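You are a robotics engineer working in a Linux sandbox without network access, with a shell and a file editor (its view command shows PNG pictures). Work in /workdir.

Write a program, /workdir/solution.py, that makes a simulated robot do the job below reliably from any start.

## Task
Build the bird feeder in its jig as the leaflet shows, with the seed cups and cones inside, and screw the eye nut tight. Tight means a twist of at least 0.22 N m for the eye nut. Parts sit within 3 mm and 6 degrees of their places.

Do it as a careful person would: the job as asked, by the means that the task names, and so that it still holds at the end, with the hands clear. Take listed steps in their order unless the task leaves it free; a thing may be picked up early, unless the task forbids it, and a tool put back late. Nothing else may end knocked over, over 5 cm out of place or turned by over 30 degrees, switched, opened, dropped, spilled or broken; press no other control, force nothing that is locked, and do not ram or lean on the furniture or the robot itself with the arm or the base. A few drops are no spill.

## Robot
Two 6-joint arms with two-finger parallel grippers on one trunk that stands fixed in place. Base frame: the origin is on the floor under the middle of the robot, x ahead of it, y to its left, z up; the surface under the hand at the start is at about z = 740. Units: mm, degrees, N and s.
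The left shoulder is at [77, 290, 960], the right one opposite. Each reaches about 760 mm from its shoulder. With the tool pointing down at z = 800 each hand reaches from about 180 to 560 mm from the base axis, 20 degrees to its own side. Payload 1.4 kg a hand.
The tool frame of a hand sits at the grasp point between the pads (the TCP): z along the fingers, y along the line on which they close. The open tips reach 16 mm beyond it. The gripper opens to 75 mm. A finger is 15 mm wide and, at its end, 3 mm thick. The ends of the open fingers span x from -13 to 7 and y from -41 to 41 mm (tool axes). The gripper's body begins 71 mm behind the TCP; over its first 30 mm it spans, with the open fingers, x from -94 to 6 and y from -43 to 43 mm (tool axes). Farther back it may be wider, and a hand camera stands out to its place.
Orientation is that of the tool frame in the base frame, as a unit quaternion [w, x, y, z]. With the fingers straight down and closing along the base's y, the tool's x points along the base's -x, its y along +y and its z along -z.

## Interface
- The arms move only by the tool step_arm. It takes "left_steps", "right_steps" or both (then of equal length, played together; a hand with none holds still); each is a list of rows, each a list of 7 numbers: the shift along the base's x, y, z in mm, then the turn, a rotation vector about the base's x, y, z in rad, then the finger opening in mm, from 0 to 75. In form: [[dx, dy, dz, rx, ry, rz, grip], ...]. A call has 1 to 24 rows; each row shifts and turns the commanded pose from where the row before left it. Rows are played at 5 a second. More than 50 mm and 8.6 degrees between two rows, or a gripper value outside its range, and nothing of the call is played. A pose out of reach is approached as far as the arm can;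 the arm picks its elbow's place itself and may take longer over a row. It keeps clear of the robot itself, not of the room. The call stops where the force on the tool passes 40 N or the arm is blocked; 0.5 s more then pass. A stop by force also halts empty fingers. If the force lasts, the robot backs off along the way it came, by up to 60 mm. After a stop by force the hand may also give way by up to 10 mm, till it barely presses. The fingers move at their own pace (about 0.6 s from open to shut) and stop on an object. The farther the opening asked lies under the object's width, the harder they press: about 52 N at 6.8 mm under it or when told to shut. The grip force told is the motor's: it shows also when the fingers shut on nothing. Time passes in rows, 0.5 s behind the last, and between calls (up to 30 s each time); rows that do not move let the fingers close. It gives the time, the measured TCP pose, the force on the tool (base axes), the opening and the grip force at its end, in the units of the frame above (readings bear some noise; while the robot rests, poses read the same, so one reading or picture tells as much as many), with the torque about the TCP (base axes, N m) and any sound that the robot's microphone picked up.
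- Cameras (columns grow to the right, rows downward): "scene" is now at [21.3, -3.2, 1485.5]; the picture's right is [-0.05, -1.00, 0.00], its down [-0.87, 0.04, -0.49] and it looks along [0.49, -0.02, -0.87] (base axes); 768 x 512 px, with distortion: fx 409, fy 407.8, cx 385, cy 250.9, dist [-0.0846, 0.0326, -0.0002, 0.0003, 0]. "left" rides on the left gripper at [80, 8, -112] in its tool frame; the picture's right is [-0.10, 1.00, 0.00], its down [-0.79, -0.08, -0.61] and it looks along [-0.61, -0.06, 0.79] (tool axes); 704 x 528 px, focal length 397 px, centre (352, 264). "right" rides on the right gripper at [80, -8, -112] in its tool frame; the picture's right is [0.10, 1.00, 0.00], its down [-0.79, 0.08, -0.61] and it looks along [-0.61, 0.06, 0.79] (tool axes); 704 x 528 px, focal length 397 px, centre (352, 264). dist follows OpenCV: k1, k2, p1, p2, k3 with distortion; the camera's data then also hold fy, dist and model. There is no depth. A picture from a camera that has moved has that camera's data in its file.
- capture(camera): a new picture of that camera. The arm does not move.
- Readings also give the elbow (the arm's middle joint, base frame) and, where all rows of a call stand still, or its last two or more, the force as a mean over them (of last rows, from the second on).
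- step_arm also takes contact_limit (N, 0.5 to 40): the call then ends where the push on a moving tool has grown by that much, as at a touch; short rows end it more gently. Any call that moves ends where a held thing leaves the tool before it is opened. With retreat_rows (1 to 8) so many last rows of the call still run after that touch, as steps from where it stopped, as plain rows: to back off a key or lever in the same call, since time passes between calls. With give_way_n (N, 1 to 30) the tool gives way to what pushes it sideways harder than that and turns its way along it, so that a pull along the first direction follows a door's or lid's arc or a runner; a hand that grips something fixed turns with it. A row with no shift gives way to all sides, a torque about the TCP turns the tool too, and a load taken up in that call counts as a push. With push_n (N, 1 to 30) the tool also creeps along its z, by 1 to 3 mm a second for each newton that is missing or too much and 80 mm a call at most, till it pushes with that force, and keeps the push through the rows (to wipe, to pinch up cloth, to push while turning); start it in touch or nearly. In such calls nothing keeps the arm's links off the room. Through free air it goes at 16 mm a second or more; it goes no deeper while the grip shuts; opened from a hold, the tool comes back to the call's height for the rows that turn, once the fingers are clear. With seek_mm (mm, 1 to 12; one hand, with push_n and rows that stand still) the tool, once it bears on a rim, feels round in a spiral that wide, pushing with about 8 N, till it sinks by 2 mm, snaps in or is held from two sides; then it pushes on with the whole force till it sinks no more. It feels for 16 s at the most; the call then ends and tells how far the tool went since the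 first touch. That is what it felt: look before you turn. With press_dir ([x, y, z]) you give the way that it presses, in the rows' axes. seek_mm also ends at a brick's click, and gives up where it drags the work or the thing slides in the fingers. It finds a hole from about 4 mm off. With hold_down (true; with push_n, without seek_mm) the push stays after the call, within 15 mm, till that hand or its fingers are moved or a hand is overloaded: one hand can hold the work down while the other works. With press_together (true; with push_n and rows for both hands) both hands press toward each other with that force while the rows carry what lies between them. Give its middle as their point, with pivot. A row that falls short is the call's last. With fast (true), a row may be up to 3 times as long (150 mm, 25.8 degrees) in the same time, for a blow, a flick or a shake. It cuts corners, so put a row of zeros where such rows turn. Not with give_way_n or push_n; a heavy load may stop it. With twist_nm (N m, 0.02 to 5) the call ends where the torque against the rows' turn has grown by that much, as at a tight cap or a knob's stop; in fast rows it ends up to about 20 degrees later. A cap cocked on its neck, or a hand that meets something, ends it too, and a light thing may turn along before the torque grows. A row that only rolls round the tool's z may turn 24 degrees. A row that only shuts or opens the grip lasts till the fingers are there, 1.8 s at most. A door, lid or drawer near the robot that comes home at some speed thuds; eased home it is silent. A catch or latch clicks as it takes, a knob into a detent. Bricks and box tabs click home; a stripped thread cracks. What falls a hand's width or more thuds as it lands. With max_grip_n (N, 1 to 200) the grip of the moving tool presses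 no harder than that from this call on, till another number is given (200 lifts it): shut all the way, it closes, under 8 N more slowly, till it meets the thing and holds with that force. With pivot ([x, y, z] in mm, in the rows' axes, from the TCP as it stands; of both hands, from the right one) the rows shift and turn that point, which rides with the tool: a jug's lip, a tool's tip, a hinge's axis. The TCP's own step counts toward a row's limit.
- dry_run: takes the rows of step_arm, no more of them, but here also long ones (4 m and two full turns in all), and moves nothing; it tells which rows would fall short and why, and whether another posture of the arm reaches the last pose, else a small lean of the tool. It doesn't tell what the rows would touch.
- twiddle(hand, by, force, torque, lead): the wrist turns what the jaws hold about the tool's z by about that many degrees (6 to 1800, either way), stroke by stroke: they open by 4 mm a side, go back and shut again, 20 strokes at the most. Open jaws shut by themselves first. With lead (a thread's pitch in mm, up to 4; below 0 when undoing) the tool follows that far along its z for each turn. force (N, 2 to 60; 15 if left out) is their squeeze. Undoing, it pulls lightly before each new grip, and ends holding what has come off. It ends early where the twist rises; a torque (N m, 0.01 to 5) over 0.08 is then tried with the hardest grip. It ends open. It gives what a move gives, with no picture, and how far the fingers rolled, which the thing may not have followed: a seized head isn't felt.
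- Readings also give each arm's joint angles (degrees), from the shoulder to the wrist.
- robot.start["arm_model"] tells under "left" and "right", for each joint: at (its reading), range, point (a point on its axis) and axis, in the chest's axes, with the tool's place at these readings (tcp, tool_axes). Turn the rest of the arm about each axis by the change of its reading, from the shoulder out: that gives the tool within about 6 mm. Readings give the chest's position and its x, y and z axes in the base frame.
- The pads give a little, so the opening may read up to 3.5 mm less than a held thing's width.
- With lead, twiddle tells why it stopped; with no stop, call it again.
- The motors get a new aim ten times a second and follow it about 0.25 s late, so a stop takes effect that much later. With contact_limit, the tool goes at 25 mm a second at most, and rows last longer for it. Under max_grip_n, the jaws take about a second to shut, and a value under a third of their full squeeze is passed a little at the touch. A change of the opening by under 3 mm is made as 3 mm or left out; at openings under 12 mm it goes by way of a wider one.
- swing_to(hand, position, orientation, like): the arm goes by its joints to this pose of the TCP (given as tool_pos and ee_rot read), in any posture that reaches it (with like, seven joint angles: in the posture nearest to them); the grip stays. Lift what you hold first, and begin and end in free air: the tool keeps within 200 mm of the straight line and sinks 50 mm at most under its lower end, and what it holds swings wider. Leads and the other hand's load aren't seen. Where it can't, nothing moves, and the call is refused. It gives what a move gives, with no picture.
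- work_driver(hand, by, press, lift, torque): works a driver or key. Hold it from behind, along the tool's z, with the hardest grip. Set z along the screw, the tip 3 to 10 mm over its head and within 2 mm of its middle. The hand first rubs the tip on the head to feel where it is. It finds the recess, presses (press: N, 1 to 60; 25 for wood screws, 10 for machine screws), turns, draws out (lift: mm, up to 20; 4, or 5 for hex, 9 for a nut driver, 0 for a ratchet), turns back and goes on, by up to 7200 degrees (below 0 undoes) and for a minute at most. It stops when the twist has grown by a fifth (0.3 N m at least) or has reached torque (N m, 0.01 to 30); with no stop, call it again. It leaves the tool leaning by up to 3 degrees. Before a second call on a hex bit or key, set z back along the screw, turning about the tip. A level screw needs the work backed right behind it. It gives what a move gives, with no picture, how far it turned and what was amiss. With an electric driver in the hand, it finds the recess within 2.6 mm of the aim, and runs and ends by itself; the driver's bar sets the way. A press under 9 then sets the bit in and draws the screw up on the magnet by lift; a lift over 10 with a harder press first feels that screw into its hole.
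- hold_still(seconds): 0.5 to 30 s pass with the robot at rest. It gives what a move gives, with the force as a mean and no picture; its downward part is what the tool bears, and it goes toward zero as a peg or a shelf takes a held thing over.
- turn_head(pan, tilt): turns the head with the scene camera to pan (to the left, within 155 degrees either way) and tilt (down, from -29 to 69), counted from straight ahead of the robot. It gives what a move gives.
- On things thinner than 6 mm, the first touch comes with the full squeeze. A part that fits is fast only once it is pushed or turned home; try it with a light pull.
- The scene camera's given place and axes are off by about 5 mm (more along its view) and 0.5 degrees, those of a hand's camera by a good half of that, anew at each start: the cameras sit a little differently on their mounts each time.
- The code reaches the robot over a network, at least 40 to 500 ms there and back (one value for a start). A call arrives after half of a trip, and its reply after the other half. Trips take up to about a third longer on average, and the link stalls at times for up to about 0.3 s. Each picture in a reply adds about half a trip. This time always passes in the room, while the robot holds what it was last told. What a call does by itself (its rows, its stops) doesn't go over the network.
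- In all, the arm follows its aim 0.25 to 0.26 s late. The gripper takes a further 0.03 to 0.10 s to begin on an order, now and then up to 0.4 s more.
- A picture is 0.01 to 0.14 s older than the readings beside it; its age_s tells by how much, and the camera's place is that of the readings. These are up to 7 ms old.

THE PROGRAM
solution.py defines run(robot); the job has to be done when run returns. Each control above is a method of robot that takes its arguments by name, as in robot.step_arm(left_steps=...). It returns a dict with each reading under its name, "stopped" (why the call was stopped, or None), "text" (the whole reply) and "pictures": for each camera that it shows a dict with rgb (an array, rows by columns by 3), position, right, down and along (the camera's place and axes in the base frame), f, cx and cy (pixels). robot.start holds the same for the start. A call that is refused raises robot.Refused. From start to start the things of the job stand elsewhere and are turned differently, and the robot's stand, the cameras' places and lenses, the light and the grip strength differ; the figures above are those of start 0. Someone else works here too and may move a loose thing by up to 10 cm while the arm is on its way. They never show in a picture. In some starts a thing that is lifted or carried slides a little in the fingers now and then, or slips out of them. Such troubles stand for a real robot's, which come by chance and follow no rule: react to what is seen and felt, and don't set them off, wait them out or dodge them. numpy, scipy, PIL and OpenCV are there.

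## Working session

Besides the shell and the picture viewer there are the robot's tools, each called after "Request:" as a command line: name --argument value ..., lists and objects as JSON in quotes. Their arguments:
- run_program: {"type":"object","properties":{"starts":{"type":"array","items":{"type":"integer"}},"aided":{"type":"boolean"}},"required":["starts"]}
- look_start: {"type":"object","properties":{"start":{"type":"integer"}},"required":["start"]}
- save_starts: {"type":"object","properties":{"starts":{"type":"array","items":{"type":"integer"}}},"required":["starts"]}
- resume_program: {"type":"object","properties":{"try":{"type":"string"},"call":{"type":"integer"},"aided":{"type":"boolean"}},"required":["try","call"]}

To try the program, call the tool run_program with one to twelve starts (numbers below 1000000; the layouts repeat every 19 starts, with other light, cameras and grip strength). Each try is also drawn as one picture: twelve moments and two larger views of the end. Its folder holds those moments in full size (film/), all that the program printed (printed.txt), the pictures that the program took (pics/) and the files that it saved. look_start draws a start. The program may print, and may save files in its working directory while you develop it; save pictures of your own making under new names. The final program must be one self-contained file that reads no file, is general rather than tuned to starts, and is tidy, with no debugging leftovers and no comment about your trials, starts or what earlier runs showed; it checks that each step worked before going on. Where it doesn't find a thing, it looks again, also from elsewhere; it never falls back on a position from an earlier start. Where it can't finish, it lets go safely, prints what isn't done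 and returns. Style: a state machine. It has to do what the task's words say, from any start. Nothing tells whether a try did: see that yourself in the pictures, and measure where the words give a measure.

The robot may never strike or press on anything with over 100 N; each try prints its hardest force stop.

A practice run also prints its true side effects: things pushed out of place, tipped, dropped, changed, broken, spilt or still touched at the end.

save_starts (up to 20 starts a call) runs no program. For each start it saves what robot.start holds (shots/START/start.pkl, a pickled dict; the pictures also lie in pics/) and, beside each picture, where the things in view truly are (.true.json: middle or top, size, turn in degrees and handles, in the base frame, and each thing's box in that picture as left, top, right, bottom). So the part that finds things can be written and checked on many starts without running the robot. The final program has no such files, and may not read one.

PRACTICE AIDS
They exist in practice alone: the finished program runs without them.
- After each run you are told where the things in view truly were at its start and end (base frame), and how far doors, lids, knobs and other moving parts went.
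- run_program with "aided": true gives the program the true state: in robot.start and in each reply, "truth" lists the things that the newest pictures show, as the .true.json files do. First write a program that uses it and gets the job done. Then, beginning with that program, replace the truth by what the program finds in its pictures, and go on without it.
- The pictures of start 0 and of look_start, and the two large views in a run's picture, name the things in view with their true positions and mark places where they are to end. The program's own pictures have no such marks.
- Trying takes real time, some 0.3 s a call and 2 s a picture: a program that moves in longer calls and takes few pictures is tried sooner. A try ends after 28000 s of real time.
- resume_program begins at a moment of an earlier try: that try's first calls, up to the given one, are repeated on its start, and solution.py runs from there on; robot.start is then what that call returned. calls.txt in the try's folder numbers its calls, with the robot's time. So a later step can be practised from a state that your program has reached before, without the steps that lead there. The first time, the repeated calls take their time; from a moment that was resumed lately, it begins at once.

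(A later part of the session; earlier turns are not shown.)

```bash
cd /workdir; cat src/h_plan.py
```

```text
# ---------------------------------------------------------------- planning

FREE, WIDE, CELL = 14.0, 26.0, 16.0
HAND_HULL = Convex(gripper(0).corners).corners


class Room:
    """All that a hand must keep clear of: small things as points, large ones as solids."""

    def __init__(self, bodies, solids=(), extra=()):
        self.solids = [(solid.shape, inverse(solid.pose)) for solid in solids]
        self.points = np.vstack([apply(body.pose, body.shape.skin) for body in bodies] + list(extra))
        index = (self.points / CELL).round().astype(int)
        _, first, self.cell_of = np.unique(index @ (1, 1 << 10, 1 << 20), return_index=True, return_inverse=True)
        self.cells = index[first] * CELL
        self.tree = cKDTree(self.points, 40, balanced_tree=False, compact_nodes=False)
        self.besides = np.zeros((0, 3))

    def and_part(self, shape, pose):
        """The same room with one more part in it, which counts for the hand alone."""
        room = copy.copy(self)
        room.besides = apply(pose, shape.skin)
        return room

    def ground(self, points):
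        """The height of the mat if it lies under all the points, else that of the table."""
        low = points * (1, 1, 0) + (TABLE_HEIGHT + 1) * Z
        on_mat = any(solid is MAT and solid.distance(apply(back, low)).max() < 0 for solid, back in self.solids)
        return TABLE_HEIGHT + on_mat * (MAT_TOP - TABLE_TOP)

    def clear_of(self, shape, pose, most=FREE):
        """How far the shape at this pose is from everything, up to the most that matters."""
        back, reach = inverse(pose), most + 0.87 * CELL
        near = np.linalg.norm(self.cells - apply(pose, shape.centre), axis=1) < shape.radius + reach
        near[near] = shape.distance(apply(back, self.cells[near])) < reach
        points = np.vstack([self.points[near[self.cell_of]], self.besides]) if near.any() else self.besides
        own = apply(pose, shape.wire)
        return min([shape.distance(apply(back, points)).min(initial=most)]
                   + [solid.distance(apply(place, own)).min() for solid, place in self.solids])

    def around(self, arm, q, opening, load=None, most=FREE):
        """The room left round an arm in this posture; load is (shape, pose in the tool)."""
        pose, centres = arm.pose_at(q), arm.balls_at(q)
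        distances = np.min([self.tree.query(centres, distance_upper_bound=45 + most)[0]]
                           + [solid.distance(apply(place, centres)) for solid, place in self.solids], axis=0)
        nearest = min((distances - BALL_RADII)[2:].min(), self.clear_of(gripper(round(opening)), pose, most))
        return nearest if load is None else min(nearest, self.clear_of(load[0], pose @ load[1], most))

    def clearance(self, arm, pose, opening, load=None):
        """The room left round an arm with its tool at this pose, which must be within its reach."""
        q = arm.joints(pose)
        return self.around(arm, q, opening, load) if slack(q) >= -1.5 else -np.inf

    def way_out(self, arm, pose, directions, opening, load, need):
        """The end of the first straight way from the pose into free room, if need be with the tool leaning more and more."""
        start = self.clearance(arm, pose, opening, load)
        level = unit(np.cross(pose[:3, 3] - arm_base(arm.hand), Z))
        for lean, direction in itertools.product((0, 0.003), directions) if start >= need else ():
            for distance in (6, 13, 21, 30, 40, 52, 66, 82, 100, 120):
                end = nudged(pose, np.r_[unit(direction), lean * level] * distance)
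                clear = self.clearance(arm, end, opening, load)
                if clear < max(need, min(start - 1, 3)):
                    break
                if clear >= FREE and distance > 20:
                    return end
        return None


def arm_skin(arm, pose, opening):
    """Points that stand a little out from the arm with its tool at this pose; those of its links come first."""
    balls = arm.balls_at(arm.joints(pose))[:, None] + SPHERE * (BALL_RADII[:, None, None] + 15)
    hand = apply(pose, gripper(round(opening)).skin)
    return [balls.reshape(-1, 3), hand, (hand[::12, None] + 15 * SPHERE[:12]).reshape(-1, 3)]


def passable(room, arm, start, end, opening, load, margin):
    """Whether the arm keeps the margin on the straight line between two postures; near a tight end, less will do."""
    count = int((abs(end - start) @ (9, 9, 7, 5, 4, 2.5)) / (margin + 10)) + 2
    ends = [room.around(arm, q, opening, load, margin + 2) - 2 for q in (start, end)]
    need = np.minimum(np.minimum(ends[0] + 3 * np.arange(count), ends[1] + 3 * np.arange(count)[::-1]), margin)
    postures, order = np.linspace(start, end, count), np.argsort((np.arange(count) * 0.618 + 0.5) % 1)
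    return all(room.around(arm, postures[k], opening, load, margin) >= need[k] for k in order)


def route(room, arm, goal, opening, load=None):
    """Postures that lead the arm from where it is to the goal posture without touching anything, or None."""
    def raised(q, height):
        pose = arm.pose_at(q)
        home = unit((arm_base(arm.hand) - pose[:3, 3]) * (1, 1, 0))
        return [arm.joints(moved(pose, height * (Z + share * home))) for share in (0, 0.8)] + [q - (0, height / 8, 0, 0, 0, 0)]

    nodes, verdicts = [arm.q, goal], {}
    for margin, heights, strays in ((WIDE, (), 0), (WIDE, (40, 90, 160), 6), (10, (), 0), (10, (25, 220), 30), (6, (60,), 40)):
        fresh = [q for end in nodes[:2] for height in heights for q in raised(end, height)]
        fresh += [arm.q + RNG.random(6) * (goal - arm.q) + RNG.normal((0, -18, -10, 0, 0, 0), (10, 12, 15, 15, 12, 25))
                  for _ in range(strays)]
        nodes += [q for q in fresh if slack(q) > 0 and room.around(arm, q, opening, load, WIDE) >= max(margin, FREE)]
        verdicts = {pair: good for pair, good in verdicts.items() if good}
        table = np.array(nodes)
        lengths = np.linalg.norm((table[:, None] - table) * (1, 1, 1, 0.6, 0.6, 0.5), axis=2) + 6
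        for _ in range(30 if margin == WIDE else 120):
            before, path = dijkstra(lengths, indices=1, return_predecessors=True)[1], [0]
            if before[0] < 0:
                break
            while path[-1] != 1:
                path.append(before[path[-1]])
            for a, b in itertools.pairwise(path):
                if (a, b) not in verdicts:
                    verdicts[a, b] = passable(room, arm, nodes[a], nodes[b], opening, load, margin)
                if not verdicts[a, b]:
                    lengths[a, b] = lengths[b, a] = np.inf
                    break
            else:
                return [nodes[k] for k in path[1:]]
    return None


def viewpoints(arm, target, distances=(230, 280), rises=(15, 30, 45, 60, 80)):
    """Tool poses within reach from which the hand's camera sees the target above the fingers."""
    aim = frame(arm.mount[:3, 3], rotation(np.radians(-19) * Y))
    poses = np.array([shift(*target) @ turn(Z, azimuth) for azimuth in range(0, 360, 20)])[:, None] @ np.array(
        [turn(Y, 90 + rise) @ turn(Z, roll) @ shift(z=-distance) @ inverse(aim)
         for rise in rises for roll in range(-135, 181, 45) for distance in distances])
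    return poses[slack(arm.joints(poses)) > 4]


def stretch(room):
    """The cost of a posture that has so many degrees left to the nearest joint limit."""
    return np.where(room >= -1, 2 * np.exp(-room.clip(-2) / 8) + 3 * np.exp(-room.clip(-2) / 2), np.inf)


def cramp(room):
    """The cost of a hold that leaves the hand so many mm of room."""
    return 6 * np.exp(-np.maximum(room, -1) / 2.5)


# ---------------------------------------------------------------- ways to hold a part

@dataclass(eq=False)
class Hold:
    """A way to hold a part at one place, with the ends of the straight ways to it for the empty and the loaded hand."""
    arm: Arm
    grasp: np.ndarray
    width: float
    part: np.ndarray
    opening: float
    empty_out: np.ndarray = None
    loaded_out: np.ndarray = None
    corner: np.ndarray = None
    stop: float = 0.0
    cost: float = 0.0

    @property
    def pose(self):
        return self.part @ self.grasp

    def outside(self, pose, loaded):
        """The end of the way out when the tool truly holds at this pose."""
        return nudged(pose, twist_between(self.pose, self.loaded_out if loaded else self.empty_out))

    def nearness(self, shape, body):
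        """How near the hand, or the part of this shape in it, comes to the body on the ways to this hold."""
        points, hand = apply(body.pose, body.shape.skin), (gripper(round(self.opening)), np.eye(4))
        load = (shape, inverse(self.grasp))
        return min(solid.distance(apply(inverse(nudged(a, twist_between(a, b) * share) @ place), points)).min()
                   for a, b, solids in ((self.pose, self.empty_out, [hand]), (self.pose, self.corner, [hand, load]),
                                        (self.corner, self.loaded_out, [hand, load]))
                   for share in np.linspace(0, 1, 5) for solid, place in solids)


class Spot:
    """A place where a part is taken or put, in one of some poses. It leaves against the way, and is free after the travel.

    The holds are worked out only as they are asked for. A grasp that is the only one may graze what is near.
    """

    def __init__(self, room, kind, grasps, poses, way=-Z, travel=0.0, gaps=(9, 6, 4), stops=(0,), costs=0.0):
        self.room, self.kind, self.grasps, self.way, self.travel, self.gaps = room, kind, grasps, np.array(way), travel, gaps
        self.poses = np.array([moved(pose, -self.way * stop) @ twin for stop in stops for pose in poses for twin in kind.twins])
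        self.stops = np.repeat(stops, len(poses) * len(kind.twins))
        self.costs = np.repeat(np.tile(np.ones(len(poses)) * costs, len(stops)), len(kind.twins)) + (self.stops > 0) + 0.2 * self.stops
        self.need = 0.5 if len(grasps[0]) > 1 else -0.7
        self.bounds, self.holds = {}, {}

    def bound(self, arm):
        """For each grasp and pose that is still in doubt, the least that its hold can cost."""
        if arm not in self.bounds:
            tools = self.poses[None] @ self.grasps[0][:, None]
            lean = np.degrees(np.arccos(-tools[..., 2, 2].clip(-1, 1)))
            ground = self.room.ground(apply(self.poses[0], self.kind.shape.corners))
            above = (tools[..., 2, :3] @ HAND_HULL.T).min(-1) + tools[..., 2, 3] - ground
            room = slack(arm.joints(tools))
            tools[..., :3, 3] += np.outer(self.stops - self.travel - 6, self.way)
            cost = stretch(np.minimum(room, slack(arm.joints(tools)))) + (lean / 45) ** 2 + cramp(above) / 2 + self.costs
            self.bounds[arm] = np.where((above > self.need) & (lean < 110), cost, np.inf)
        return self.bounds[arm]

    def lowest(self, arm):
        """For each grasp, the least that it can cost here."""
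        costs = self.bound(arm).min(1)
        for (owner, index), hold in self.holds.items():
            if owner is arm:
                costs[index] = min(costs[index], hold.cost)
        return costs

    def least(self, arm, index):
        """The least cost for this grasp, and its hold if that is settled."""
        bound, hold = self.bound(arm)[index].min(), self.holds.get((arm, index))
        return (hold.cost, hold) if hold and hold.cost <= bound + 0.5 + 0.2 * hold.cost else (bound, None)

    def check(self, arm, index):
        """Works out the cheapest hold of this grasp that is still in doubt."""
        bounds = self.bound(arm)[index]
        choice = bounds.argmin()
        hold = self.try_hold(arm, self.grasps[0][index], self.grasps[1][index], choice)
        if hold:
            hold.cost += bounds[choice]
            self.holds[arm, index] = min(hold, self.holds.get((arm, index), hold), key=lambda each: each.cost)
        bounds[choice] = np.inf

    def ranked(self, arm, limit=20.0):
        """The arm's holds here with their whole costs, the cheapest first."""
        own = self.grasps[2]
        queue = sorted((cost, index) for index, cost in enumerate(own + self.lowest(arm)) if cost < limit)
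        while queue:
            _, index = heapq.heappop(queue)
            cost, hold = self.least(arm, index)
            if hold:
                yield own[index] + cost, hold
            elif cost < limit:
                self.check(arm, index)
                heapq.heappush(queue, (own[index] + cost, index))

    def cheapest(self, arm):
        return list(itertools.islice(self.ranked(arm), 40))

    def try_hold(self, arm, grasp, width, choice):
        part, room = self.poses[choice], self.room
        pose, travel = part @ grasp, self.travel - self.stops[choice] + 4
        if room.clearance(arm, pose, width + 2 * self.gaps[-1]) < self.need:
            return None
        least = min(room.clearance(arm, moved(pose, -self.way * step), width)
                    for step in np.linspace(0, travel, int(travel / 12) + 2))
        if least < self.need:
            return None
        back, home = -pose[:3, 2], unit((arm_base(arm.hand) - pose[:3, 3]) * (1, 1, 0))
        corner = moved(pose, -self.way * travel)
        loaded = room.way_out(arm, corner, (Z - self.way, Z, Z + home, Z + back, back, *(Z + 2 * s * X for s in SIGNS)),
                              width, (self.kind.shape, inverse(grasp)), self.need - 0.3)
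        if loaded is None:
            return None
        beside = room.and_part(self.kind.shape, part)
        for rank, spare in enumerate(self.gaps):
            opening = min(width + 2 * spare, 75)
            empty = beside.way_out(arm, pose, (back, back + Z, Z, -self.way), opening, None, self.need)
            if empty is not None:
                tight = min(least, room.clearance(arm, pose, opening))
                cost = 0.7 * rank + cramp(tight)
                return Hold(arm, grasp, width, part, opening, empty, loaded, corner, self.stops[choice], cost)
        return None


class InHand(Spot):
    """The spot of a part that is held already: it has that one hold."""

    def __init__(self, part, arms):
        grasp, width = inverse(part.in_hand), part.width + 1
        super().__init__(None, part.kind, [grasp[None], np.array([width]), np.zeros(1)], [part.pose])
        self.bounds = {arm: np.full((1, 1), np.inf) for arm in arms}
        self.holds = {(part.holder, 0): Hold(part.holder, grasp, width, part.pose, width)}


@dataclass
class Leg:
    """A part's next stretch of way: its cost with all that follows, the hold at its start and the hold at its end.

    The last hold is the one with which the part will reach its goal; a taker is the other hand's hold in a hand-over.
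    """
    cost: float
    first: Hold
    second: Hold
    last: Hold
    taker: Hold = None


def best_transfer(arms, source, target, limit=30.0):
    """The cheapest leg that takes a part from one spot to another in one hand, or None."""
    own = source.grasps[2]
    queue = sorted((cost, k, index) for k, arm in enumerate(arms)
                   for index, cost in enumerate(own + source.lowest(arm) + target.lowest(arm)) if cost < limit)
    best, patience = None, 0.2
    while queue and queue[0][0] + patience < limit:
        _, k, index = heapq.heappop(queue)
        (first, taken), (second, put) = source.least(arms[k], index), target.least(arms[k], index)
        cost = own[index] + first + second
        if cost < limit and taken and put:
            best, limit = Leg(cost, taken, put, put), cost
        elif cost < limit:
            if not queue or cost <= queue[0][0] + 0.2:
                (source if put else target).check(arms[k], index)
                patience += 0.03 * bool(best)
            heapq.heappush(queue, (cost, k, index))
    return best


def best_relay(arms, source, room, places, target=None):
    """The cheapest leg to one of the places (cost, pose) on the mat, from where the part can go on to the target."""
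    kind, options = source.kind, []
    for spot, arm in itertools.product(filter(None, (source, target)), arms):
        spot.cheapest(arm)
    for cost, pose in places:
        inward = Spot(room, kind, source.grasps, [pose], costs=cost)
        legs = [(source, inward)] + ([(Spot(room, kind, target.grasps, [pose]), target)] if target else [])
        options.append((sum(min((a.grasps[2] + a.lowest(arm) + b.lowest(arm)).min() for arm in arms) for a, b in legs), legs))
    for bound, legs in sorted(options, key=lambda option: option[0])[:14]:
        first = bound < 50 and best_transfer(arms, *legs[0])
        onward = first and target and best_transfer(arms, *legs[1])
        if onward:
            return Leg(first.cost + onward.cost, first.first, first.second, onward.last)
        if first and not target:
            return first
    return None


MEETINGS = np.array([frame(place, axes) for place in itertools.product((270, 330, 390), (-150, -50, 50, 150), (900, 970, 1040))
                     for axes in Rotation.random(500, random_state=2).as_matrix()])


def hands_apart(a, b):
    """Whether two open hands keep clear of each other in these holds on one part, and as either backs out."""
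    between, skin = inverse(a.grasp) @ b.grasp, gripper(round(b.opening)).skin
    return all(gripper(round(a.opening)).distance(apply(shift(z=first) @ between @ shift(z=-second), skin[::stride])).min()
               > 7 + (first + second) / 5
               for first, second, stride in ((0, 0, 9), (0, 0, 1), (25, 0, 2), (55, 0, 2), (0, 25, 2), (0, 55, 2)))


def meet(room, kind, giver, taker):
    """Finds a place in the air where both arms can hold the part so, and completes the holds; returns its cost."""
    pair = (giver, taker)
    costs = sum(stretch(slack(hold.arm.joints(MEETINGS @ hold.grasp)) - 8) for hold in pair) + (MEETINGS[:, 2, 3] - 900) / 300
    for k in np.argsort(costs)[:30] if costs.min() < np.inf else ():
        for hold in pair:
            hold.part = MEETINGS[k]
            hold.loaded_out, hold.empty_out = hold.pose, hold.pose @ shift(z=-60)
        links = [Room([], (), arm_skin(hold.arm, hold.pose, hold.opening)[:1]) for hold in pair[::-1]]
        if all(min(room.clearance(hold.arm, pose, hold.opening, (kind.shape, inverse(hold.grasp))),
                   other.clearance(hold.arm, pose, hold.opening)) >= FREE
               for hold, other in zip(pair, links) for pose in (hold.pose, hold.empty_out)):
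            return costs[k]
    return np.inf


def best_handover(arms, source, room, target):
    """The cheapest leg on which one hand passes the part in the air to the other, which can bring it to the target."""
    kind, best = source.kind, None
    for giving, taking in (arms, arms[::-1]):
        firsts = source.cheapest(giving)
        lasts = target.cheapest(taking) if firsts else []
        pairs = sorted(((a + b, first, last, twin) for a, first in firsts for b, last in lasts for twin in kind.twins[::len(kind.twins) // 8 or 1]),
                       key=lambda pair: pair[0])
        tries = 0
        for cost, first, last, twin in pairs:
            if best and cost > best.cost - 1 or tries > 12:
                break
            giver = Hold(giving, first.grasp, first.width, None, first.width + 14)
            taker = Hold(taking, twin @ last.grasp, last.width, None, last.width + 18)
            if hands_apart(giver, taker):
                cost, tries = cost + meet(room, kind, giver, taker), tries + 1
                if cost < (best.cost if best else np.inf):
                    best = Leg(cost, first, giver, last, taker)
    return best
```

```bash
cd /workdir; cat src/g_world.py; sed -n 1,70p src/g_find.py
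```

```text
# ---------------------------------------------------------------- what is known of the table

SEEN = 0.4


def turned_cov(pose, cov):
    axes = np.kron(np.eye(2), pose[:3, :3])
    return axes @ cov @ axes.T


class World:
    """The jig, the parts and the robot's surroundings, kept up to date by looking."""

    def __init__(self, robot, drive):
        self.robot, self.drive = robot, drive
        self.stand = Body(ROBOT_STAND, np.eye(4), traced=False)
        self.kit, self.fixtures, self.solids, self.parts, self.margin = None, [], [self.stand], [], 3.0
        self.missing, self.lost, self.tints, self.views = list(LOOSE), [], {}, {}

    def set_kit(self, kit):
        self.kit = kit
        self.fixtures = [Body(BASE, kit), Body(JIG_AND_RACKS, kit)]
        self.solids = [Body(MAT, kit), self.stand, Body(TABLE, kit, traced=False), Body(LEAFLET, kit, traced=False)]
        self.parts = [Part(kind.shape, kit @ pose, spread(0.5, 0.3), kind=kind, travel=travel) for kind, pose, travel in RACKED]

    def capture(self, camera):
        return View(self.robot.capture(camera=camera)["pictures"][camera])

    def refresh(self):
        """Brings up to date what goes with the arms."""
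        self.stand.pose = shift(*np.mean([apply(arm.base, arm_base(arm.hand)) - arm_base(arm.hand) for arm in self.drive.arms], 0))
        for part in self.parts:
            if part.holder:
                part.pose = part.holder.pose @ part.in_hand

    def bodies(self):
        """All that shows in a picture or hides something in it."""
        self.refresh()
        grippers = [Body(gripper(round(arm.width), False), arm.pose, traced=False) for arm in self.drive.arms]
        return self.fixtures + self.solids[:2] + self.parts + grippers

    def room(self, arm=None, without=(), coming=()):
        """What the arm must keep clear of; with no arm named, all but the arms. Parts that lie about get a margin."""
        self.refresh()
        other = arm and self.drive.other(arm)
        parts = [part for part in self.parts if part not in without and part.holder in (None, other)]
        solids = [Body(ROUND_STAND, solid.pose) if solid is self.stand else solid for solid in self.solids]
        extra = [apply(part.pose, part.shape.skin + self.margin * RNG.permutation(np.resize(SPHERE, part.shape.skin.shape)))
                 for part in parts if part in self.strays()]
        if other:
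            extra += [points for pose in (other.pose, *coming) for points in arm_skin(other, pose, other.width)]
        return Room(self.fixtures + parts, solids, extra)

    def floor(self, without=(), besides=()):
        return Floor(self.kit, self.fixtures + [part for part in self.parts if not part.holder and part not in without] + list(besides))

    def find_kit(self, view):
        """Finds the jig and its racks in the scene camera's picture; returns whether it did."""
        height = TABLE_HEIGHT - TABLE_TOP
        self.set_kit(shift(450, 0, height))
        trace = Trace(view, self.fixtures + self.solids[:1] + self.parts, pitch=8)
        points = apply(inverse(self.kit), trace.points[::len(trace.points) // 300 + 1])
        bins = trace.bins()[::len(trace.points) // 300 + 1]
        places = np.array(list(itertools.product(range(280, 640, 7), range(-260, 260, 7), [height])), np.float32)
        guesses = []
        for yaw in range(-15, 16, 3):
            scores = view.edge_scores(places[:, None] + apply(turn(Z, yaw), points).astype(np.float32), bins, 2)
            guesses.append((scores.max(), shift(*places[scores.argmax()]) @ turn(Z, yaw)))
        self.set_kit(max(guesses, key=lambda guess: guess[0])[1])
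        view.cov = spread(8, 1.5)
        bodies = self.fixtures + self.solids[:1] + self.parts
        support, _ = self.locate(view, bodies).support()
        kit = view.told @ inverse(view.pose) @ self.kit
        sight = kit[:3, 3] - view.told[:3, 3]
        kit = shift(*view.told[:3, 3] + sight * (height - view.told[2, 3]) / sight[2]) @ turn(Z, np.degrees(np.arctan2(kit[1, 0], kit[0, 0])))
        view.pose = kit @ inverse(self.kit) @ view.pose
        self.set_kit(kit)
        return support > 0.2

    @staticmethod
    def locate(view, bodies, traced=None):
        """Moves the view till the picture fits the bodies."""
        priors, trace = {view: view.pose}, Trace(view, bodies, traced)
        view.pose = nudged(view.pose, -search([trace], bodies, view.pose[:3, 3], view.cov))
        adjust([Trace(view, bodies, traced)], [view], priors=priors)
        trace = Trace(view, bodies, traced)
        adjust([trace], [view], (1.4, 1, 0.8), priors=priors)
        return trace

    def scan(self, view, camera):
        """Makes a located picture ready to be searched; the mat tells the camera's colour cast."""
        bodies = self.bodies()
        points = apply(self.kit, np.array(list(itertools.product(range(-180, 140, 20), range(-400, 400, 20), [MAT_TOP + 0.5]))))
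        points = points[in_sight(view.pose[:3, 3], points, bodies) & view.inside(view.project(points))]
        if len(points) > 40 or camera not in self.tints:
            self.tints[camera] = np.median(view.sample(tone_features(view), view.project(points)), 0) * np.float32((1, 1, 0))
        scan = Scan(view, self.tints[camera])
        scan.explain([Body(body.shape, body.pose, traced=body.traced) for body in bodies + self.solids[3:] if body not in self.loose()])
        return scan

    def loose(self):
        return [part for part in self.parts if not part.seat and not part.holder]

    def strays(self):
        """The loose parts that are not in their racks."""
        return [part for part in self.loose() if not part.traced]

    def lose(self, part):
        part.holder = None
        self.parts.remove(part)
        self.missing.append(part.kind)
        self.lost.append(part)

    def confirm(self, scans):
        """Drops the loose parts that the scans don't show where they were."""
        for part in self.loose():
            views = [Trace(scan.view, scan.bodies + self.loose(), [part], 2).measure(3).support() for scan in scans]
            if max([share for share, count in views if count > 25], default=1) < 0.45:
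                self.lose(part)

    def take_stock(self, scans, places, enough=1.5):
        """Looks for the missing parts near the places; returns the best guess that was too weak, if any."""
        scans, found = [scan.copy(self.loose()) for scan in scans], {}
        while self.missing:
            floor = self.floor()
            found = {kind: found.get(kind) or best_guess(scans, floor, kind, places, self.lost) for kind in self.missing}
            score, part = found.pop(max(found, key=lambda kind: found[kind][0]))
            if score < enough:
                return part if score > 0.4 * enough else None
            self.missing.remove(part.kind)
            self.parts.append(part)
            for scan in scans:
                scan.explain([Body(part.shape, part.pose)])
            found = {kind: (score, other) for kind, (score, other) in found.items()
                     if part.shape.distance(apply(inverse(part.pose) @ other.pose, other.shape.skin)).min() > 5}
        self.lost = []
        return None

    def calibrate_mount(self, arm):
        """Finds how the hand's camera sits, from its view of the fingers at several openings."""
        views = []
        for opening in (75, 40, AJAR):
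            self.drive.set_grip(arm, opening)
            views.append((self.capture(arm.hand), arm.width))
        arm.mount = fit_mount(views, nominal_mount(arm.hand))

    def look(self, arms, part=None):
        """Takes a picture with each of these hands' cameras, and corrects from them the arms and the part.

        Returns whether the pictures bear the part out.
        """
        views = {arm: self.capture(arm.hand) for arm in arms}
        for arm, view in views.items():
            arm.stands_at(view.told @ inverse(arm.told_mount))
        bodies, priors, ties, adrift = self.bodies(), {}, [], []
        landmarks = [body for body in bodies if body.traced and body is not part]
        for arm, view in views.items():
            view.pose, view.cov, _ = arm.camera()
            priors[view] = view.pose
            trace = Trace(view, bodies, landmarks)
            if len(trace.owner) > 60:
                view.pose = nudged(view.pose, -search([trace], landmarks, view.pose[:3, 3], 1.5 * view.cov + spread(0.8, 0.15), 600))
                adjust([Trace(view, bodies, landmarks)], [view], (2, 1.4, 1), priors=priors)
            else:
                adrift.append(view)
        focus = [part] if part else []
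        if part:
            expected = part.pose
            main = views[part.holder or arms[0]]
            if part.holder:
                part.pose = main.pose @ inverse(part.holder.mount) @ part.in_hand
                part.cov = turned_cov(part.holder.pose, part.play)
            elif main in adrift:
                carry = lever(part.pose[:3, 3] - main.pose[:3, 3])
                part.cov = part.cov + carry @ main.cov @ carry.T
            priors[part] = self.match(part, [view for view in views.values() if view is main or view not in adrift], bodies)
            if part.holder:
                ties.append((main, part, inverse(main.pose) @ priors[part], part.cov))
                part.cov = None
            for view in set(adrift) - {main}:
                view.pose = nudged(view.pose, -search([Trace(view, bodies, focus, 2)], focus, view.pose[:3, 3], 3 * view.cov))
        for widths in ((2, 1.4, 1), (1.2, 1, 0.8, 0.8)):
            traces = [Trace(view, bodies, traced, pitch) for view in views.values() for traced, pitch in ((landmarks, 4), (focus, 2))]
            covs = adjust(traces, [*views.values(), *focus], widths, ties, priors)
        for arm, view in views.items():
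            arm.learn(view.pose, covs[view])
        self.views = views
        if part:
            part.cov = covs[part] + spread(0.5, 0.5)
            self.support = borne_out(traces, part)
            if self.support < SEEN:
                part.pose = expected
                return False
            if part.kind.round:
                part.pose = unspun(part.pose, expected)
            if part.holder:
                part.in_hand = part.holder.mount @ inverse(main.pose) @ part.pose
        return True

    @staticmethod
    def match(part, views, bodies):
        """Brings the part onto its edges, searching more widely if they are not where it should be.

        Returns the pose from which it is then expected not to stray.
        """
        expected, doubt, fits = part.pose, part.cov, []
        for widening in (1, 3, 6):
            part.pose, part.cov = expected, doubt * widening ** 2
            part.pose = nudged(expected, search([Trace(view, bodies, [part], 2) for view in views], [part], expected[:3, 3], part.cov))
            traces = [Trace(view, bodies, [part], 2) for view in views]
            adjust(traces, [part], (2, 1.4, 1, 1), priors={part: expected})
            fits.append((borne_out(traces, part) - 0.02 * widening, part.pose, expected if widening == 1 else part.pose))
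            if fits[-1][0] > 0.62:
                break
        _, part.pose, expected = max(fits, key=lambda fit: fit[0])
        part.cov = doubt
        return expected


def borne_out(traces, part):
    shares, counts = np.array([trace.support([part]) for trace in traces]).T
    return shares @ counts / max(counts.sum(), 20)


def finger_edges(opening):
    """Points on those edges of the fingers that the hand's own camera sees."""
    z, back, front, inner, outer = np.array(FINGER).T
    lines = [(a, b, int(1.2 * (a[2] - b[2])) + 1) for x, y in ((front, outer), (back, inner))
             for a, b in itertools.pairwise(np.c_[x, y + opening / 2, z])]
    lines.append((*[np.array([front[0], opening / 2 + y, z[0]]) for y in (0.7, 2.0)], 9))
    place = np.vstack([np.linspace(a, b, count, endpoint=False) for a, b, count in lines])
    tangent = np.vstack([np.tile(unit(b - a), (count, 1)) for a, b, count in lines])
    return *[np.vstack([points, points * (1, -1, 1)]) for points in (place, tangent)], np.zeros(2 * len(place), int)


def fit_mount(views, mount):
    """The camera's pose in the tool frame that fits these pairs of view and opening."""
    tool, traces, fits = Body(None, np.eye(4), spread(2.8, 0.07)), [], []
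    for view, opening in views:
        view.pose = mount
        traces.append(Trace(view, [tool], edges=finger_edges(opening)))
    for start in [search(traces, [tool], np.zeros(3), 1.5 * tool.cov) for _ in range(4)]:
        tool.pose = nudged(np.eye(4), start)
        for widths in ((3, 2, 1.4, 1), (1.4, 1, 1, 0.8, 0.8)):
            adjust(traces, [tool], widths, priors={tool: np.eye(4)})
        fits.append((sum(trace.support()[0] for trace in traces), tool.pose))
    return inverse(max(fits, key=lambda fit: fit[0])[1]) @ mount


# ---------------------------------------------------------------- finding loose parts

@dataclass(eq=False)
class Part(Body):
    """A part of the kit.

    It is free after the travel against the way; it has a seat once it is in, and a holder while it is carried.
    """
    kind: Kind = None
    travel: float = 0.0
    way: tuple = (0, 0, -1)
    seat: Seat = None
    holder: Arm = None
    in_hand: np.ndarray = None
    play: np.ndarray = None
    width: float = 0.0


def likeness(features, tones):
    return np.max([np.exp(-0.5 * (((features - np.float32(mean)) / np.float32(size)) ** 2).sum(-1)) for mean, size in tones], axis=0)


def tone_features(view):
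    logs = np.log(cv2.GaussianBlur(view.rgb, (0, 0), 0.8) + 8)
    light = logs.mean(2)
    busy = cv2.GaussianBlur(abs(light - cv2.GaussianBlur(light, (0, 0), 2)), (0, 0), 2)
    return np.dstack([logs[..., 0] - logs[..., 1], logs[..., 1] - logs[..., 2], busy])


class Scan:
    """What a located picture shows besides the bodies that are known."""

    def __init__(self, view, tint):
        self.view, self.bodies, self.maps = view, [], {}
        self.features = tone_features(view) - tint
        self.plain = likeness(self.features, BACKGROUND)
        angles = 2 * np.pi * np.arange(View.BINS) / View.BINS
        self.lines = np.einsum("khw,kc->hwc", view.edge_map(0.5), np.float32([np.cos(angles), np.sin(angles)]).T / 360)
        self.depth = np.full(view.size[::-1], np.inf, np.float32)
        self.free = np.ones(view.size[::-1], np.float32)

    def copy(self, parts):
        """The same scan with these parts known too."""
        twin = copy.copy(self)
        twin.lines, twin.free = self.lines.copy(), self.free.copy()
        twin.explain([Body(part.shape, part.pose) for part in parts])
        return twin

    def explain(self, bodies):
        """Takes these bodies' edges and colours out of what is to be searched."""
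        view, eye = self.view, self.view.pose[:3, 3]
        self.bodies, self.maps = self.bodies + bodies, {}
        columns, rows = np.meshgrid(*[np.arange(1.5, size, 4) for size in view.size])
        rays, depth = view.rays(np.c_[columns.ravel(), rows.ravel()]), np.full(columns.size, np.inf, np.float32)
        for body in bodies:
            if body.shape is not MAT:
                near, axes = rays_near(eye, rays, apply(body.pose, body.shape.centre), body.shape.radius), body.pose[:3, :3]
                depth[near] = np.minimum(depth[near], body.shape.cast((eye - body.pose[:3, 3]) @ axes, rays[near] @ axes))
        depth = cv2.resize(depth.reshape(columns.shape), view.size, interpolation=cv2.INTER_NEAREST)
        self.depth = np.minimum(self.depth, depth)
        self.free[cv2.dilate(np.isfinite(depth).astype(np.uint8), np.ones((5, 5))) > 0] = 0
        known = np.zeros(view.size[::-1], np.uint8)
        column, row = Trace(view, self.bodies, [body for body in bodies if body.traced], 1).pixels.round().astype(int).T
        known[row, column] = 1
        self.lines[cv2.dilate(known, np.ones((5, 5))) > 0] = 0

    def sharpness(self, points):
        """In how many pixels a square millimetre shows at each of the points."""
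```

```bash
cd /workdir; cat src/c_arm.py; cat dev/hook.py dev/x11.py dev/mk.sh dev/all.py dev/ed.py
```

```text
# ---------------------------------------------------------------- the arms' geometry

UPPER_ARM, FOREARM, FOREARM_BEND, WRIST_LINK = 264.0, 252.24, 13.76, 74.0
TCP_FROM_WRIST = np.array([44.0, 0.0, 166.3])
LOWEST = np.array([-140.0, -80.0, 23.0, -85.0, 8.0, -114.0])
HIGHEST = np.array([165.0, 110.0, 165.0, 85.0, 172.0, 114.0])
SIDE = {"left": -1, "right": 1}
AJAR, EMPTY = 14, 1.5


def arm_base(hand):
    return np.array([60.0, -300.0 * SIDE[hand], 960.1])


def joint_frames(hand, q):
    """The frame behind each joint, and last that of the tool."""
    side = SIDE[hand]
    steps = (frame(arm_base(hand)) @ turn(Z, side * q[0]),
             shift(20) @ turn(Y, q[1]),
             shift(z=UPPER_ARM) @ turn(Y, q[2] - FOREARM_BEND),
             shift(z=FOREARM) @ turn(Y, q[3] + FOREARM_BEND),
             shift(z=WRIST_LINK) @ turn(X, side * (q[4] - 90)),
             turn(Z, side * q[5]),
             frame(TCP_FROM_WRIST))
    return np.array(list(itertools.accumulate(steps, np.matmul)))


def tool_pose(hand, q):
    return joint_frames(hand, q)[-1]


def jacobian(hand, q):
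    """The tool's twist for one degree of each joint."""
    frames = joint_frames(hand, q)
    axes = frames[range(6), :3, (2, 1, 1, 1, 0, 2)] * np.array([SIDE[hand], 1, 1, 1, SIDE[hand], SIDE[hand]])[:, None]
    return np.vstack([np.cross(axes, frames[6, :3, 3] - frames[:6, :3, 3]).T, axes.T]) * np.pi / 180


def joints_for(hand, poses):
    """The joint angles that give these tool poses; beyond its reach the elbow's angle runs out of range."""
    side, axes = SIDE[hand], poses[..., :3, :3]
    wrist = poses[..., :3, 3] - axes @ TCP_FROM_WRIST - arm_base(hand)
    yaw = np.arctan2(wrist[..., 1], wrist[..., 0])
    cos, sin = np.cos(yaw)[..., None], np.sin(yaw)[..., None]
    ahead, across = cos * axes[..., 0, :] + sin * axes[..., 1, :], cos * axes[..., 1, :] - sin * axes[..., 0, :]
    pitch = np.arctan2(ahead[..., 2], axes[..., 2, 2]) % (2 * np.pi)
    out = np.hypot(wrist[..., 0], wrist[..., 1]) - 20 - WRIST_LINK * np.sin(pitch)
    up = wrist[..., 2] - WRIST_LINK * np.cos(pitch)
    fold = (out ** 2 + up ** 2 - UPPER_ARM ** 2 - FOREARM ** 2) / (2 * UPPER_ARM * FOREARM)
    elbow = np.arccos(fold.clip(-1, 1))
    shoulder = np.arctan2(out, up) - np.arctan2(FOREARM * np.sin(elbow), UPPER_ARM + FOREARM * np.cos(elbow))
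    q = np.degrees(np.stack([side * yaw, shoulder, elbow, pitch - shoulder - elbow,
                             -side * np.arcsin(across[..., 2].clip(-1, 1)),
                             side * np.arctan2(across[..., 0], across[..., 1])], -1))
    q[..., 2] -= 100 * np.maximum(fold - 1, 0)
    return q + (0, 0, FOREARM_BEND, -FOREARM_BEND, 90, 0)


def slack(q):
    """Degrees to the nearest joint limit; those of the wrist count for less as two of its axes come into line."""
    spare = np.minimum(q - LOWEST, HIGHEST - q)
    spare[..., 3::2] = np.minimum(spare[..., 3::2], spare[..., 3::2] * abs(np.sin(np.radians(q[..., 4:5]))))
    return spare.min(-1)


def within_limits(hand, q):
    """The posture within the joints' limits that brings the tool nearest to where this one would."""
    low, high, weights = LOWEST - 1.8, HIGHEST + 1.8, np.repeat((1, 90), 3)
    nearest = q.clip(low, high)
    for _ in range(4 * (nearest != q).any()):
        rows = jacobian(hand, nearest) * weights[:, None] * ((low < nearest) & (nearest < high))
        error = twist_between(tool_pose(hand, nearest), tool_pose(hand, q)) * weights
        nearest = (nearest + np.linalg.solve(rows.T @ rows + 0.1 * np.eye(6), rows.T @ error)).clip(low, high)
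    return nearest


def read_pose(reply, hand):
    return frame(reply[hand + "_tool_pos"], Rotation.from_quat(np.roll(reply[hand + "_ee_rot"], -1)).as_matrix())


def picture_pose(picture):
    axes = Rotation.from_matrix(np.array([picture[k] for k in ("right", "down", "along")]).T).as_matrix()
    return frame(picture["position"], axes)


FINGER = ((16.1, -2.7, 5.1, 0.1, 2.6), (14.1, -6.0, 5.6, 0, 3.0), (-2.1, -20.9, 5.7, 0.2, 5.8), (-11.9, -30.0, 5.8, 0.9, 7.6),
          (-26.0, -42.2, 5.8, 1.7, 13.4), (-34.5, -52.9, 5.9, 2.8, 19.5), (-44.2, -66.6, 5.9, 4.6, 28.6))


def finger(sign, opening):
    """The pieces of one finger, from its cross-sections: z, back, front, inner face, outer face."""
    return [Convex([(x, sign * (opening / 2 + y), z) for z, back, front, *faces in pair for x in (back, front) for y in faces])
            for pair in zip(FINGER, FINGER[1:])]


PALM = [box((-97, 9), both(48), (-104, -68)), box((-94, 6), both(45), (-68, -56)), rod(32, (-200, -104), shift(-44), 10)]
HAND_CAMERA = [box((-20, 80), both(14), (-129, -114)),
               Convex(apply(shift(80, 0, -112) @ turn(Y, -38), box(both(14), both(23), (-24, 2)).corners))]


@lru_cache(None)
def gripper(opening, camera=True):
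    ends = [box(xs, sign * (opening / 2 + np.array(ys)), zs) for sign in (-1, 1)
            for xs, ys, zs in (((-9.5, 6), (0, 3), (4, 16)), ((-91, 6), (4.6, 30), (-56, -44)))]
    return Shape(*finger(-1, opening), *finger(1, opening), *ends, *PALM, *HAND_CAMERA * camera, spacing=3)


BALLS = ([(1, (0, 0, z), 45) for z in (90, 150, 210)] + [(2, (0, 0, 0), 60)]
         + [(2, (-58 * (1 - k), 0, 14 + 238 * k), 44) for k in np.linspace(0, 1, 7)]
         + [(3, (0, 0, 50), 42), (3, (-55, 0, WRIST_LINK), 42), (4, (0, 0, 0), 40)])
BALL_LINKS, BALL_PLACES, BALL_RADII = (np.array(column) for column in zip(*BALLS))
ROBOT_STAND, ROUND_STAND = (
    Shape(box((-70, 166 + pad), both(425 + pad), (760, 860 + pad / 2)), rod(45 + pad, (860, 1560), shift(-40)),
          *[rod(50 + pad, (860, 1010), shift(*arm_base(hand)[:2])) for hand in HANDS]) for pad in (0, 14))


def ball_centres(hand, q):
    """The middles of the balls that stand for the arm's links."""
    frames = joint_frames(hand, q)[BALL_LINKS]
    return np.einsum("nij,nj->ni", frames[:, :3, :3], BALL_PLACES) + frames[:, :3, 3]


# ---- development only
import pickle, time, traceback, resource
np.set_printoptions(precision=2, suppress=True, linewidth=220)
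LOG = {'calls': [], 'looks': [], 'snaps': {}}
WALL = {}
class Rec:
    def __init__(s, robot): s._r = robot; s.start = robot.start; s.Refused = robot.Refused; s.n = 0; s.last = robot.start
    def __getattr__(s, name):
        def f(**k):
            t = time.time(); r = getattr(s._r, name)(**k); s.n += 1; WALL[name] = WALL.get(name, 0) + time.time() - t
            if 'left_tool_pos' in r: s.last = r
            LOG['calls'].append((s.n, name, k, {a: b for a, b in r.items() if a != 'pictures'}))
            if r.get('stopped'): print('   [%d] stopped:' % s.n, r['stopped'])
            elif 'out of reach' in r.get('text', ''): print('   [%d] OUT OF REACH' % s.n)
            if 'heard:' in r.get('text', ''): print('   [%d] heard:' % s.n, r['text'].split('heard:')[1][:60].strip())
            return r
        return f
def note(*a): print('   ' + ' '.join(str(np.round(x, 1)) if isinstance(x, (np.ndarray, float)) else str(x) for x in a))
def tell(self, tag):
    e = self.errors()
    note(tag, (e[0] if not self.seat.reach else e.ravel()), 'tilt', axes_along(self.way).T @ twist_between(self.home, self.part.pose)[3:] * 57.3, 'F', self.arm.force)
Fitting.tell = tell
_capture = World.capture
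def capture(self, camera):
    v = _capture(self, camera); v.n = self.robot.n; v.camera = camera; return v
World.capture = capture
_look = World.look
VERBOSE = True
def look(self, arms, part=None):
    before = {a: a.camera() for a in arms}; pre = part and (part.holder.pose @ part.in_hand if part.holder else part.pose)
    out = _look(self, arms, part); views = self.views
    txt = ''
    for k, (a, v) in enumerate(views.items()):
        e = twist_between(before[a][0], v.pose)
        txt += ' %s#%d d%.1f/%.1f' % (a.hand[0], v.n, np.linalg.norm(e[:3]), np.degrees(np.linalg.norm(e[3:])))
    if part: txt += ' | %s s%.2f' % (np.round(twist_between(pre, part.pose) * [1, 1, 1, 57.3, 57.3, 57.3], 1), self.support)
    if VERBOSE: print('      look' + txt)
    LOG['looks'].append(dict(views=[(v.n, v.camera, v.pose) for v in views.values()], kit=self.kit,
        parts=[(p.kind.name, p.pose, p is part) for p in self.parts], arms={a.hand: (a.q, a.pose, a.width, a.mount, a.state.copy()) for a in self.drive.arms},
        before={a.hand: before[a][:2] for a in arms}))
    return out
World.look = look
_best_guess = best_guess
def best_guess(*a):
    s, p = _best_guess(*a); p.score = s; return s, p
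def dump(): pickle.dump(LOG, open('log.pkl', 'wb'))
def run(robot):
    t = time.time()
    try: main(Rec(robot))
    except Exception: print(traceback.format_exc())
    print('wall %.0f' % (time.time() - t), {k: round(v) for k, v in WALL.items()}, 'cpu %.0f' % time.process_time(), 'MB', resource.getrusage(0).ru_maxrss // 1024)
    dump()
KINDS = {k.name: k for k in (PERCH, CUP, CONE, GABLE, RAIL, BEAM, SLAT, BOARD, BEAD, NUT)}
SEATS = [s for step in LEAFLET_STEPS for s in step]
def snapshot(w):
    return pickle.dumps(dict(n=w.robot.n, kit=w.kit, arms=[dict(a.__dict__) for a in w.drive.arms], extra=w.tints, missing=[k.name for k in w.missing],
        parts=[dict(p.__dict__, shape=None, kind=p.kind.name, seat=p.seat and SEATS.index(p.seat) + 1, holder=p.holder and p.holder.hand) for p in w.parts]))
def restore(w, blob):
    S = pickle.loads(blob); w.set_kit(S['kit']); w.robot.n = S['n']; w.tints = S['extra']; w.missing = [KINDS[k] for k in S['missing']]
    for a, d in zip(w.drive.arms, S['arms']):
        if len(d['state']) == 21:
            s = d.pop('state'); d.pop('cov'); a.state = np.r_[s[:6] - sag(d['q']), np.zeros(12), s[12:15], 0, 0, 0, s[15:]]; a.cov = a.cov.copy(); a.cov[:6, :6] /= 9; a.cov[18:21, 18:21] /= 9
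        a.__dict__.update(d)
    w.parts = []
    for d in S['parts']:
        k = KINDS[d['kind']]; p = Part(k.shape, d['pose']); p.__dict__.update(d, shape=k.shape, kind=k, seat=d['seat'] and SEATS[d['seat'] - 1], holder=d['holder'] and w.drive.arms[HANDS.index(d['holder'])]); w.parts.append(p)
def where(w, p): return (inverse(w.kit) @ p.pose)[:3, 3].round().astype(int)
def wrap(name, before=None, after=None):
    old = getattr(Builder, name)
    def new(self, *a):
        t = time.process_time()
        if before: before(self)
        out = old(self, *a)
        if after: after(self, out, time.process_time() - t)
        return out
    new.__name__ = name; setattr(Builder, name, new)
def snap(b): LOG['snaps'][b.robot.n] = snapshot(b.world)
def planned(b, out, t):
    if out is None or out.__name__ in ('make_way', 'choose', 'reach_nut'): return
    leg = b.leg; h = leg.first if out.__name__ == 'take' else leg.second
    note('==' if out.__name__ == 'take' else '--', out.__name__, b.part.kind.name, where(b.world, b.part), 'for', SEATS.index(b.seat), 'call', b.robot.n, 'cost %.1f' % leg.cost, h.arm.hand,
         'g', h.grasp[:3, 3], 'z', leg.first.pose[:3, 2], leg.second.pose[:3, 2], 'stop', leg.second.stop, 'sl %.0f' % slack(h.arm.joints(leg.second.pose)),
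         'BLOCKER' if b.blocked else 'HANDOVER' if leg.taker else '' if leg.second is leg.last else 'RELAY', '%.0fs' % t)
wrap('choose', snap, planned); wrap('make_way', None, planned); wrap('carry', snap, planned)
wrap('search', None, lambda b, out, t: note('survey', [(p.kind.name[-5:], round(float(getattr(p, 'score', 0)), 1), *map(int, where(b.world, p)), round(np.degrees(np.arccos(p.pose[2, 2].clip(-1, 1))))) for p in b.world.strays()], 'missing', [k.name for k in b.world.missing], '%.0fs' % t))
def main(robot):
    b = Builder(robot)
    wrap('reach_nut', snap); wrap('run_down', snap); wrap('tighten', snap); wrap('survey', snap)
    b.run(b.wake)
#!/bin/bash
cd /workdir; cat "$@" > solution.py; python3 -c "
import runpy; g=runpy.run_path('solution.py'); assert 'run' in g; print('ok')"; python3 -m pyflakes solution.py 2>/dev/null | grep -i undefined; true
import glob as _g
for _f in sorted(_g.glob('/workdir/src/*.py')): exec(compile(open(_f).read(),_f,'exec'))
exec(open('/workdir/dev/viz.py').read())
JS={0:(445,-75),2:(445,-75),1:(495,-25),3:(445,-25),9:(445,-25),11:(445,-25),16:(445,-25),4:(495,-125),8:(495,-125),14:(495,-125),5:(395,75),6:(445,75),18:(445,75),7:(395,-25),10:(395,25),17:(395,25),12:(445,-125),13:(495,25),15:(495,-75)}
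def sub(f,a,b):
    f='/workdir/'+f; s=open(f).read(); assert s.count(a)==1,(f,a,s.count(a)); open(f,'w').write(s.replace(a,b))
def cut(f,a,b,new):
    f='/workdir/'+f; s=open(f).read(); assert s.count(a)==1,(f,a,s.count(a)); i=s.index(a); j=s.index(b,i) if b else len(s); open(f,'w').write(s[:i]+new+s[j:])
```

```bash
cd /workdir; cat dev/fake.py dev/p2.py dev/p6.py; cat /tmp/d1.py; ls runs | tail -20; ls shots
```

```text
class Fake:
    class Refused(Exception): pass
    def __init__(s,n):
        s.start=pickle.load(open('/workdir/shots/%d/start.pkl'%n,'rb')); s.T={h:read_pose(s.start,h) for h in HANDS}; s.w={h:75. for h in HANDS}; s.t=0; s.n=0; s.min_width={h:0 for h in HANDS}
    def reply(s):
        r={'stopped':None,'text':'','time_s':s.t}
        for h in HANDS:
            r[h+'_tool_pos']=s.T[h][:3,3].copy(); r[h+'_ee_rot']=np.roll(Rotation.from_matrix(s.T[h][:3,:3]).as_quat(),1); r[h+'_grip_width']=s.w[h]; r[h+'_wrist_force']=[0,0,0]; r[h+'_moment']=[0,0,0]
        return r
    def step_arm(s,left_steps=(),right_steps=(),**k):
        s.n+=1
        for h,rows in zip(HANDS,(left_steps,right_steps)):
            assert len(rows)<=24
            for r in rows:
                r=np.array(r); assert np.linalg.norm(r[:3])<=50 and np.degrees(np.linalg.norm(r[3:6]))<=8.6,r
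                s.T[h]=nudged(s.T[h],r[:6]); s.w[h]=max(r[6],s.min_width[h]); s.t+=.2
                if slack(joints_for(h,s.T[h]))<-1: print('   FAKE: out of reach',joints_for(h,s.T[h]))
        s.t+=.6
        return s.reply()
    def turn_head(s,**k): return s.reply()
def fake_world(n):
    r=Fake(n); d=Drive(r); w=World(r,d); w.set_kit(shift(*JS[n%19],778)); return r,d,w,Hands(d,w)
# offline check of the whole logic with perfect eyes: python3 dev/p2.py "[0,1]"
exec(open('/workdir/dev/all.py').read()); exec(open('/workdir/dev/fake.py').read()); exec(open('/workdir/dev/hook.py').read())
F={**pickle.load(open('dev/found_a.pkl','rb')),**pickle.load(open('dev/found_b.pkl','rb'))}
def flook(self,arms,part=None): self.refresh(); return True
World.look=flook; Fitting.tell=lambda *a:None
_note=note
def note(*a):
    if a[0] not in ('shut','nut','turned'): _note(*a)
_grasp=Hands.grasp
def fgrasp(self,part,hold):
    self.drive.robot.min_width[hold.arm.hand]=hold.width-1; return _grasp(self,part,hold)
Hands.grasp=fgrasp
_let=Hands.let_go
def flet(self,part,hold):
    self.drive.robot.min_width[hold.arm.hand]=0; return _let(self,part,hold)
Hands.let_go=flet
_seated=Fitting.seated; _rd=Screwing.run_down; EMPTY=-1
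Screwing.run_down=lambda s:(_rd(s),setattr(s.nut,"pose",s.nut.pose@shift(z=-4)),s.height()>NUT_HOME+1)[2]; Screwing.tighten=lambda s:True
def fseated(self):
    self.part.pose=min((self.world.kit@self.seat.pose@t for t in self.part.kind.twins),key=lambda p:gap(p,self.part.pose)[1]); return _seated(self)
Fitting.seated=fseated
Builder.survey=lambda self:self.choose
def setup(n):
    r=Fake(n); b=Builder(r); w=b.world; w.set_kit(shift(*JS[n%19],778)); w.missing=[]
    for name,p in F[n%19+19]:
        k=KINDS[name]; w.parts.append(Part(k.shape,w.kit@p,spread(1,1),False,k))
    for a in b.drive.arms: b.hands.park(a); b.drive.set_grip(a,AJAR)
    return b
if __name__=='__main__':
  for n in eval(sys.argv[1]):
    t=time.time(); b=setup(n); print('=====',n,JS[n%19],flush=True); b.run(b.choose); print('open',len(b.open_seats()),'calls',b.robot.n,'sim %.0f'%b.robot.t,'cpu %.0f'%(time.time()-t),flush=True)
# offline from a snapshot
__name__='x'; exec(open('/workdir/dev/p2.py').read())
def from_snap(d,n):
    L=pickle.load(open(d+'/log.pkl','rb')); r=Fake(19); b=Builder(r); restore(b.world,L['snaps'][n])
    for a in b.drive.arms: r.T[a.hand]=tool_pose(a.hand,a.aim); r.w[a.hand]=a.width; a.q=a.aim
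    b.part=next((p for p in b.world.parts if p.holder),None); b.seat=(b.open_seats()+[None])[0]
    if b.part: r.min_width[b.part.holder.hand]=b.part.holder.width
    return b
exec(open('/workdir/dev/p6.py').read())
b=from_snap('runs/022_start88',114); print(b.world.kit[:3,3],[a.state[18:21] for a in b.drive.arms]); b.choose(); h=b.leg.first; a=h.arm; o=b.drive.other(a); b.hands.park(o)
print(o.pose[:3,3],o.q,a.joints(h.empty_out),h.empty_out[:3,3])
room=b.world.room(a); print(room.clearance(a,h.empty_out,14),b.world.room(None).clearance(a,h.empty_out,14))
for k,pts in enumerate(arm_skin(o,o.pose,14)): print(k,Room([],(),[pts]).clearance(a,h.empty_out,14),Room([],(),[pts]).clearance(a,h.pose,14))
print(o.balls_at(o.q))
017_start45
018_start41
018_start45
019_start38
019_start50
019_start56
020_start20
021_start60
021_start61
022_start77
022_start79
022_start81
022_start86
022_start88
022_start94
023_start102
023_start104
023_start96
023_start98
024_start102
0
1
10
11
12
13
14
15
16
17
18
2
3
4
5
6
7
8
9
```

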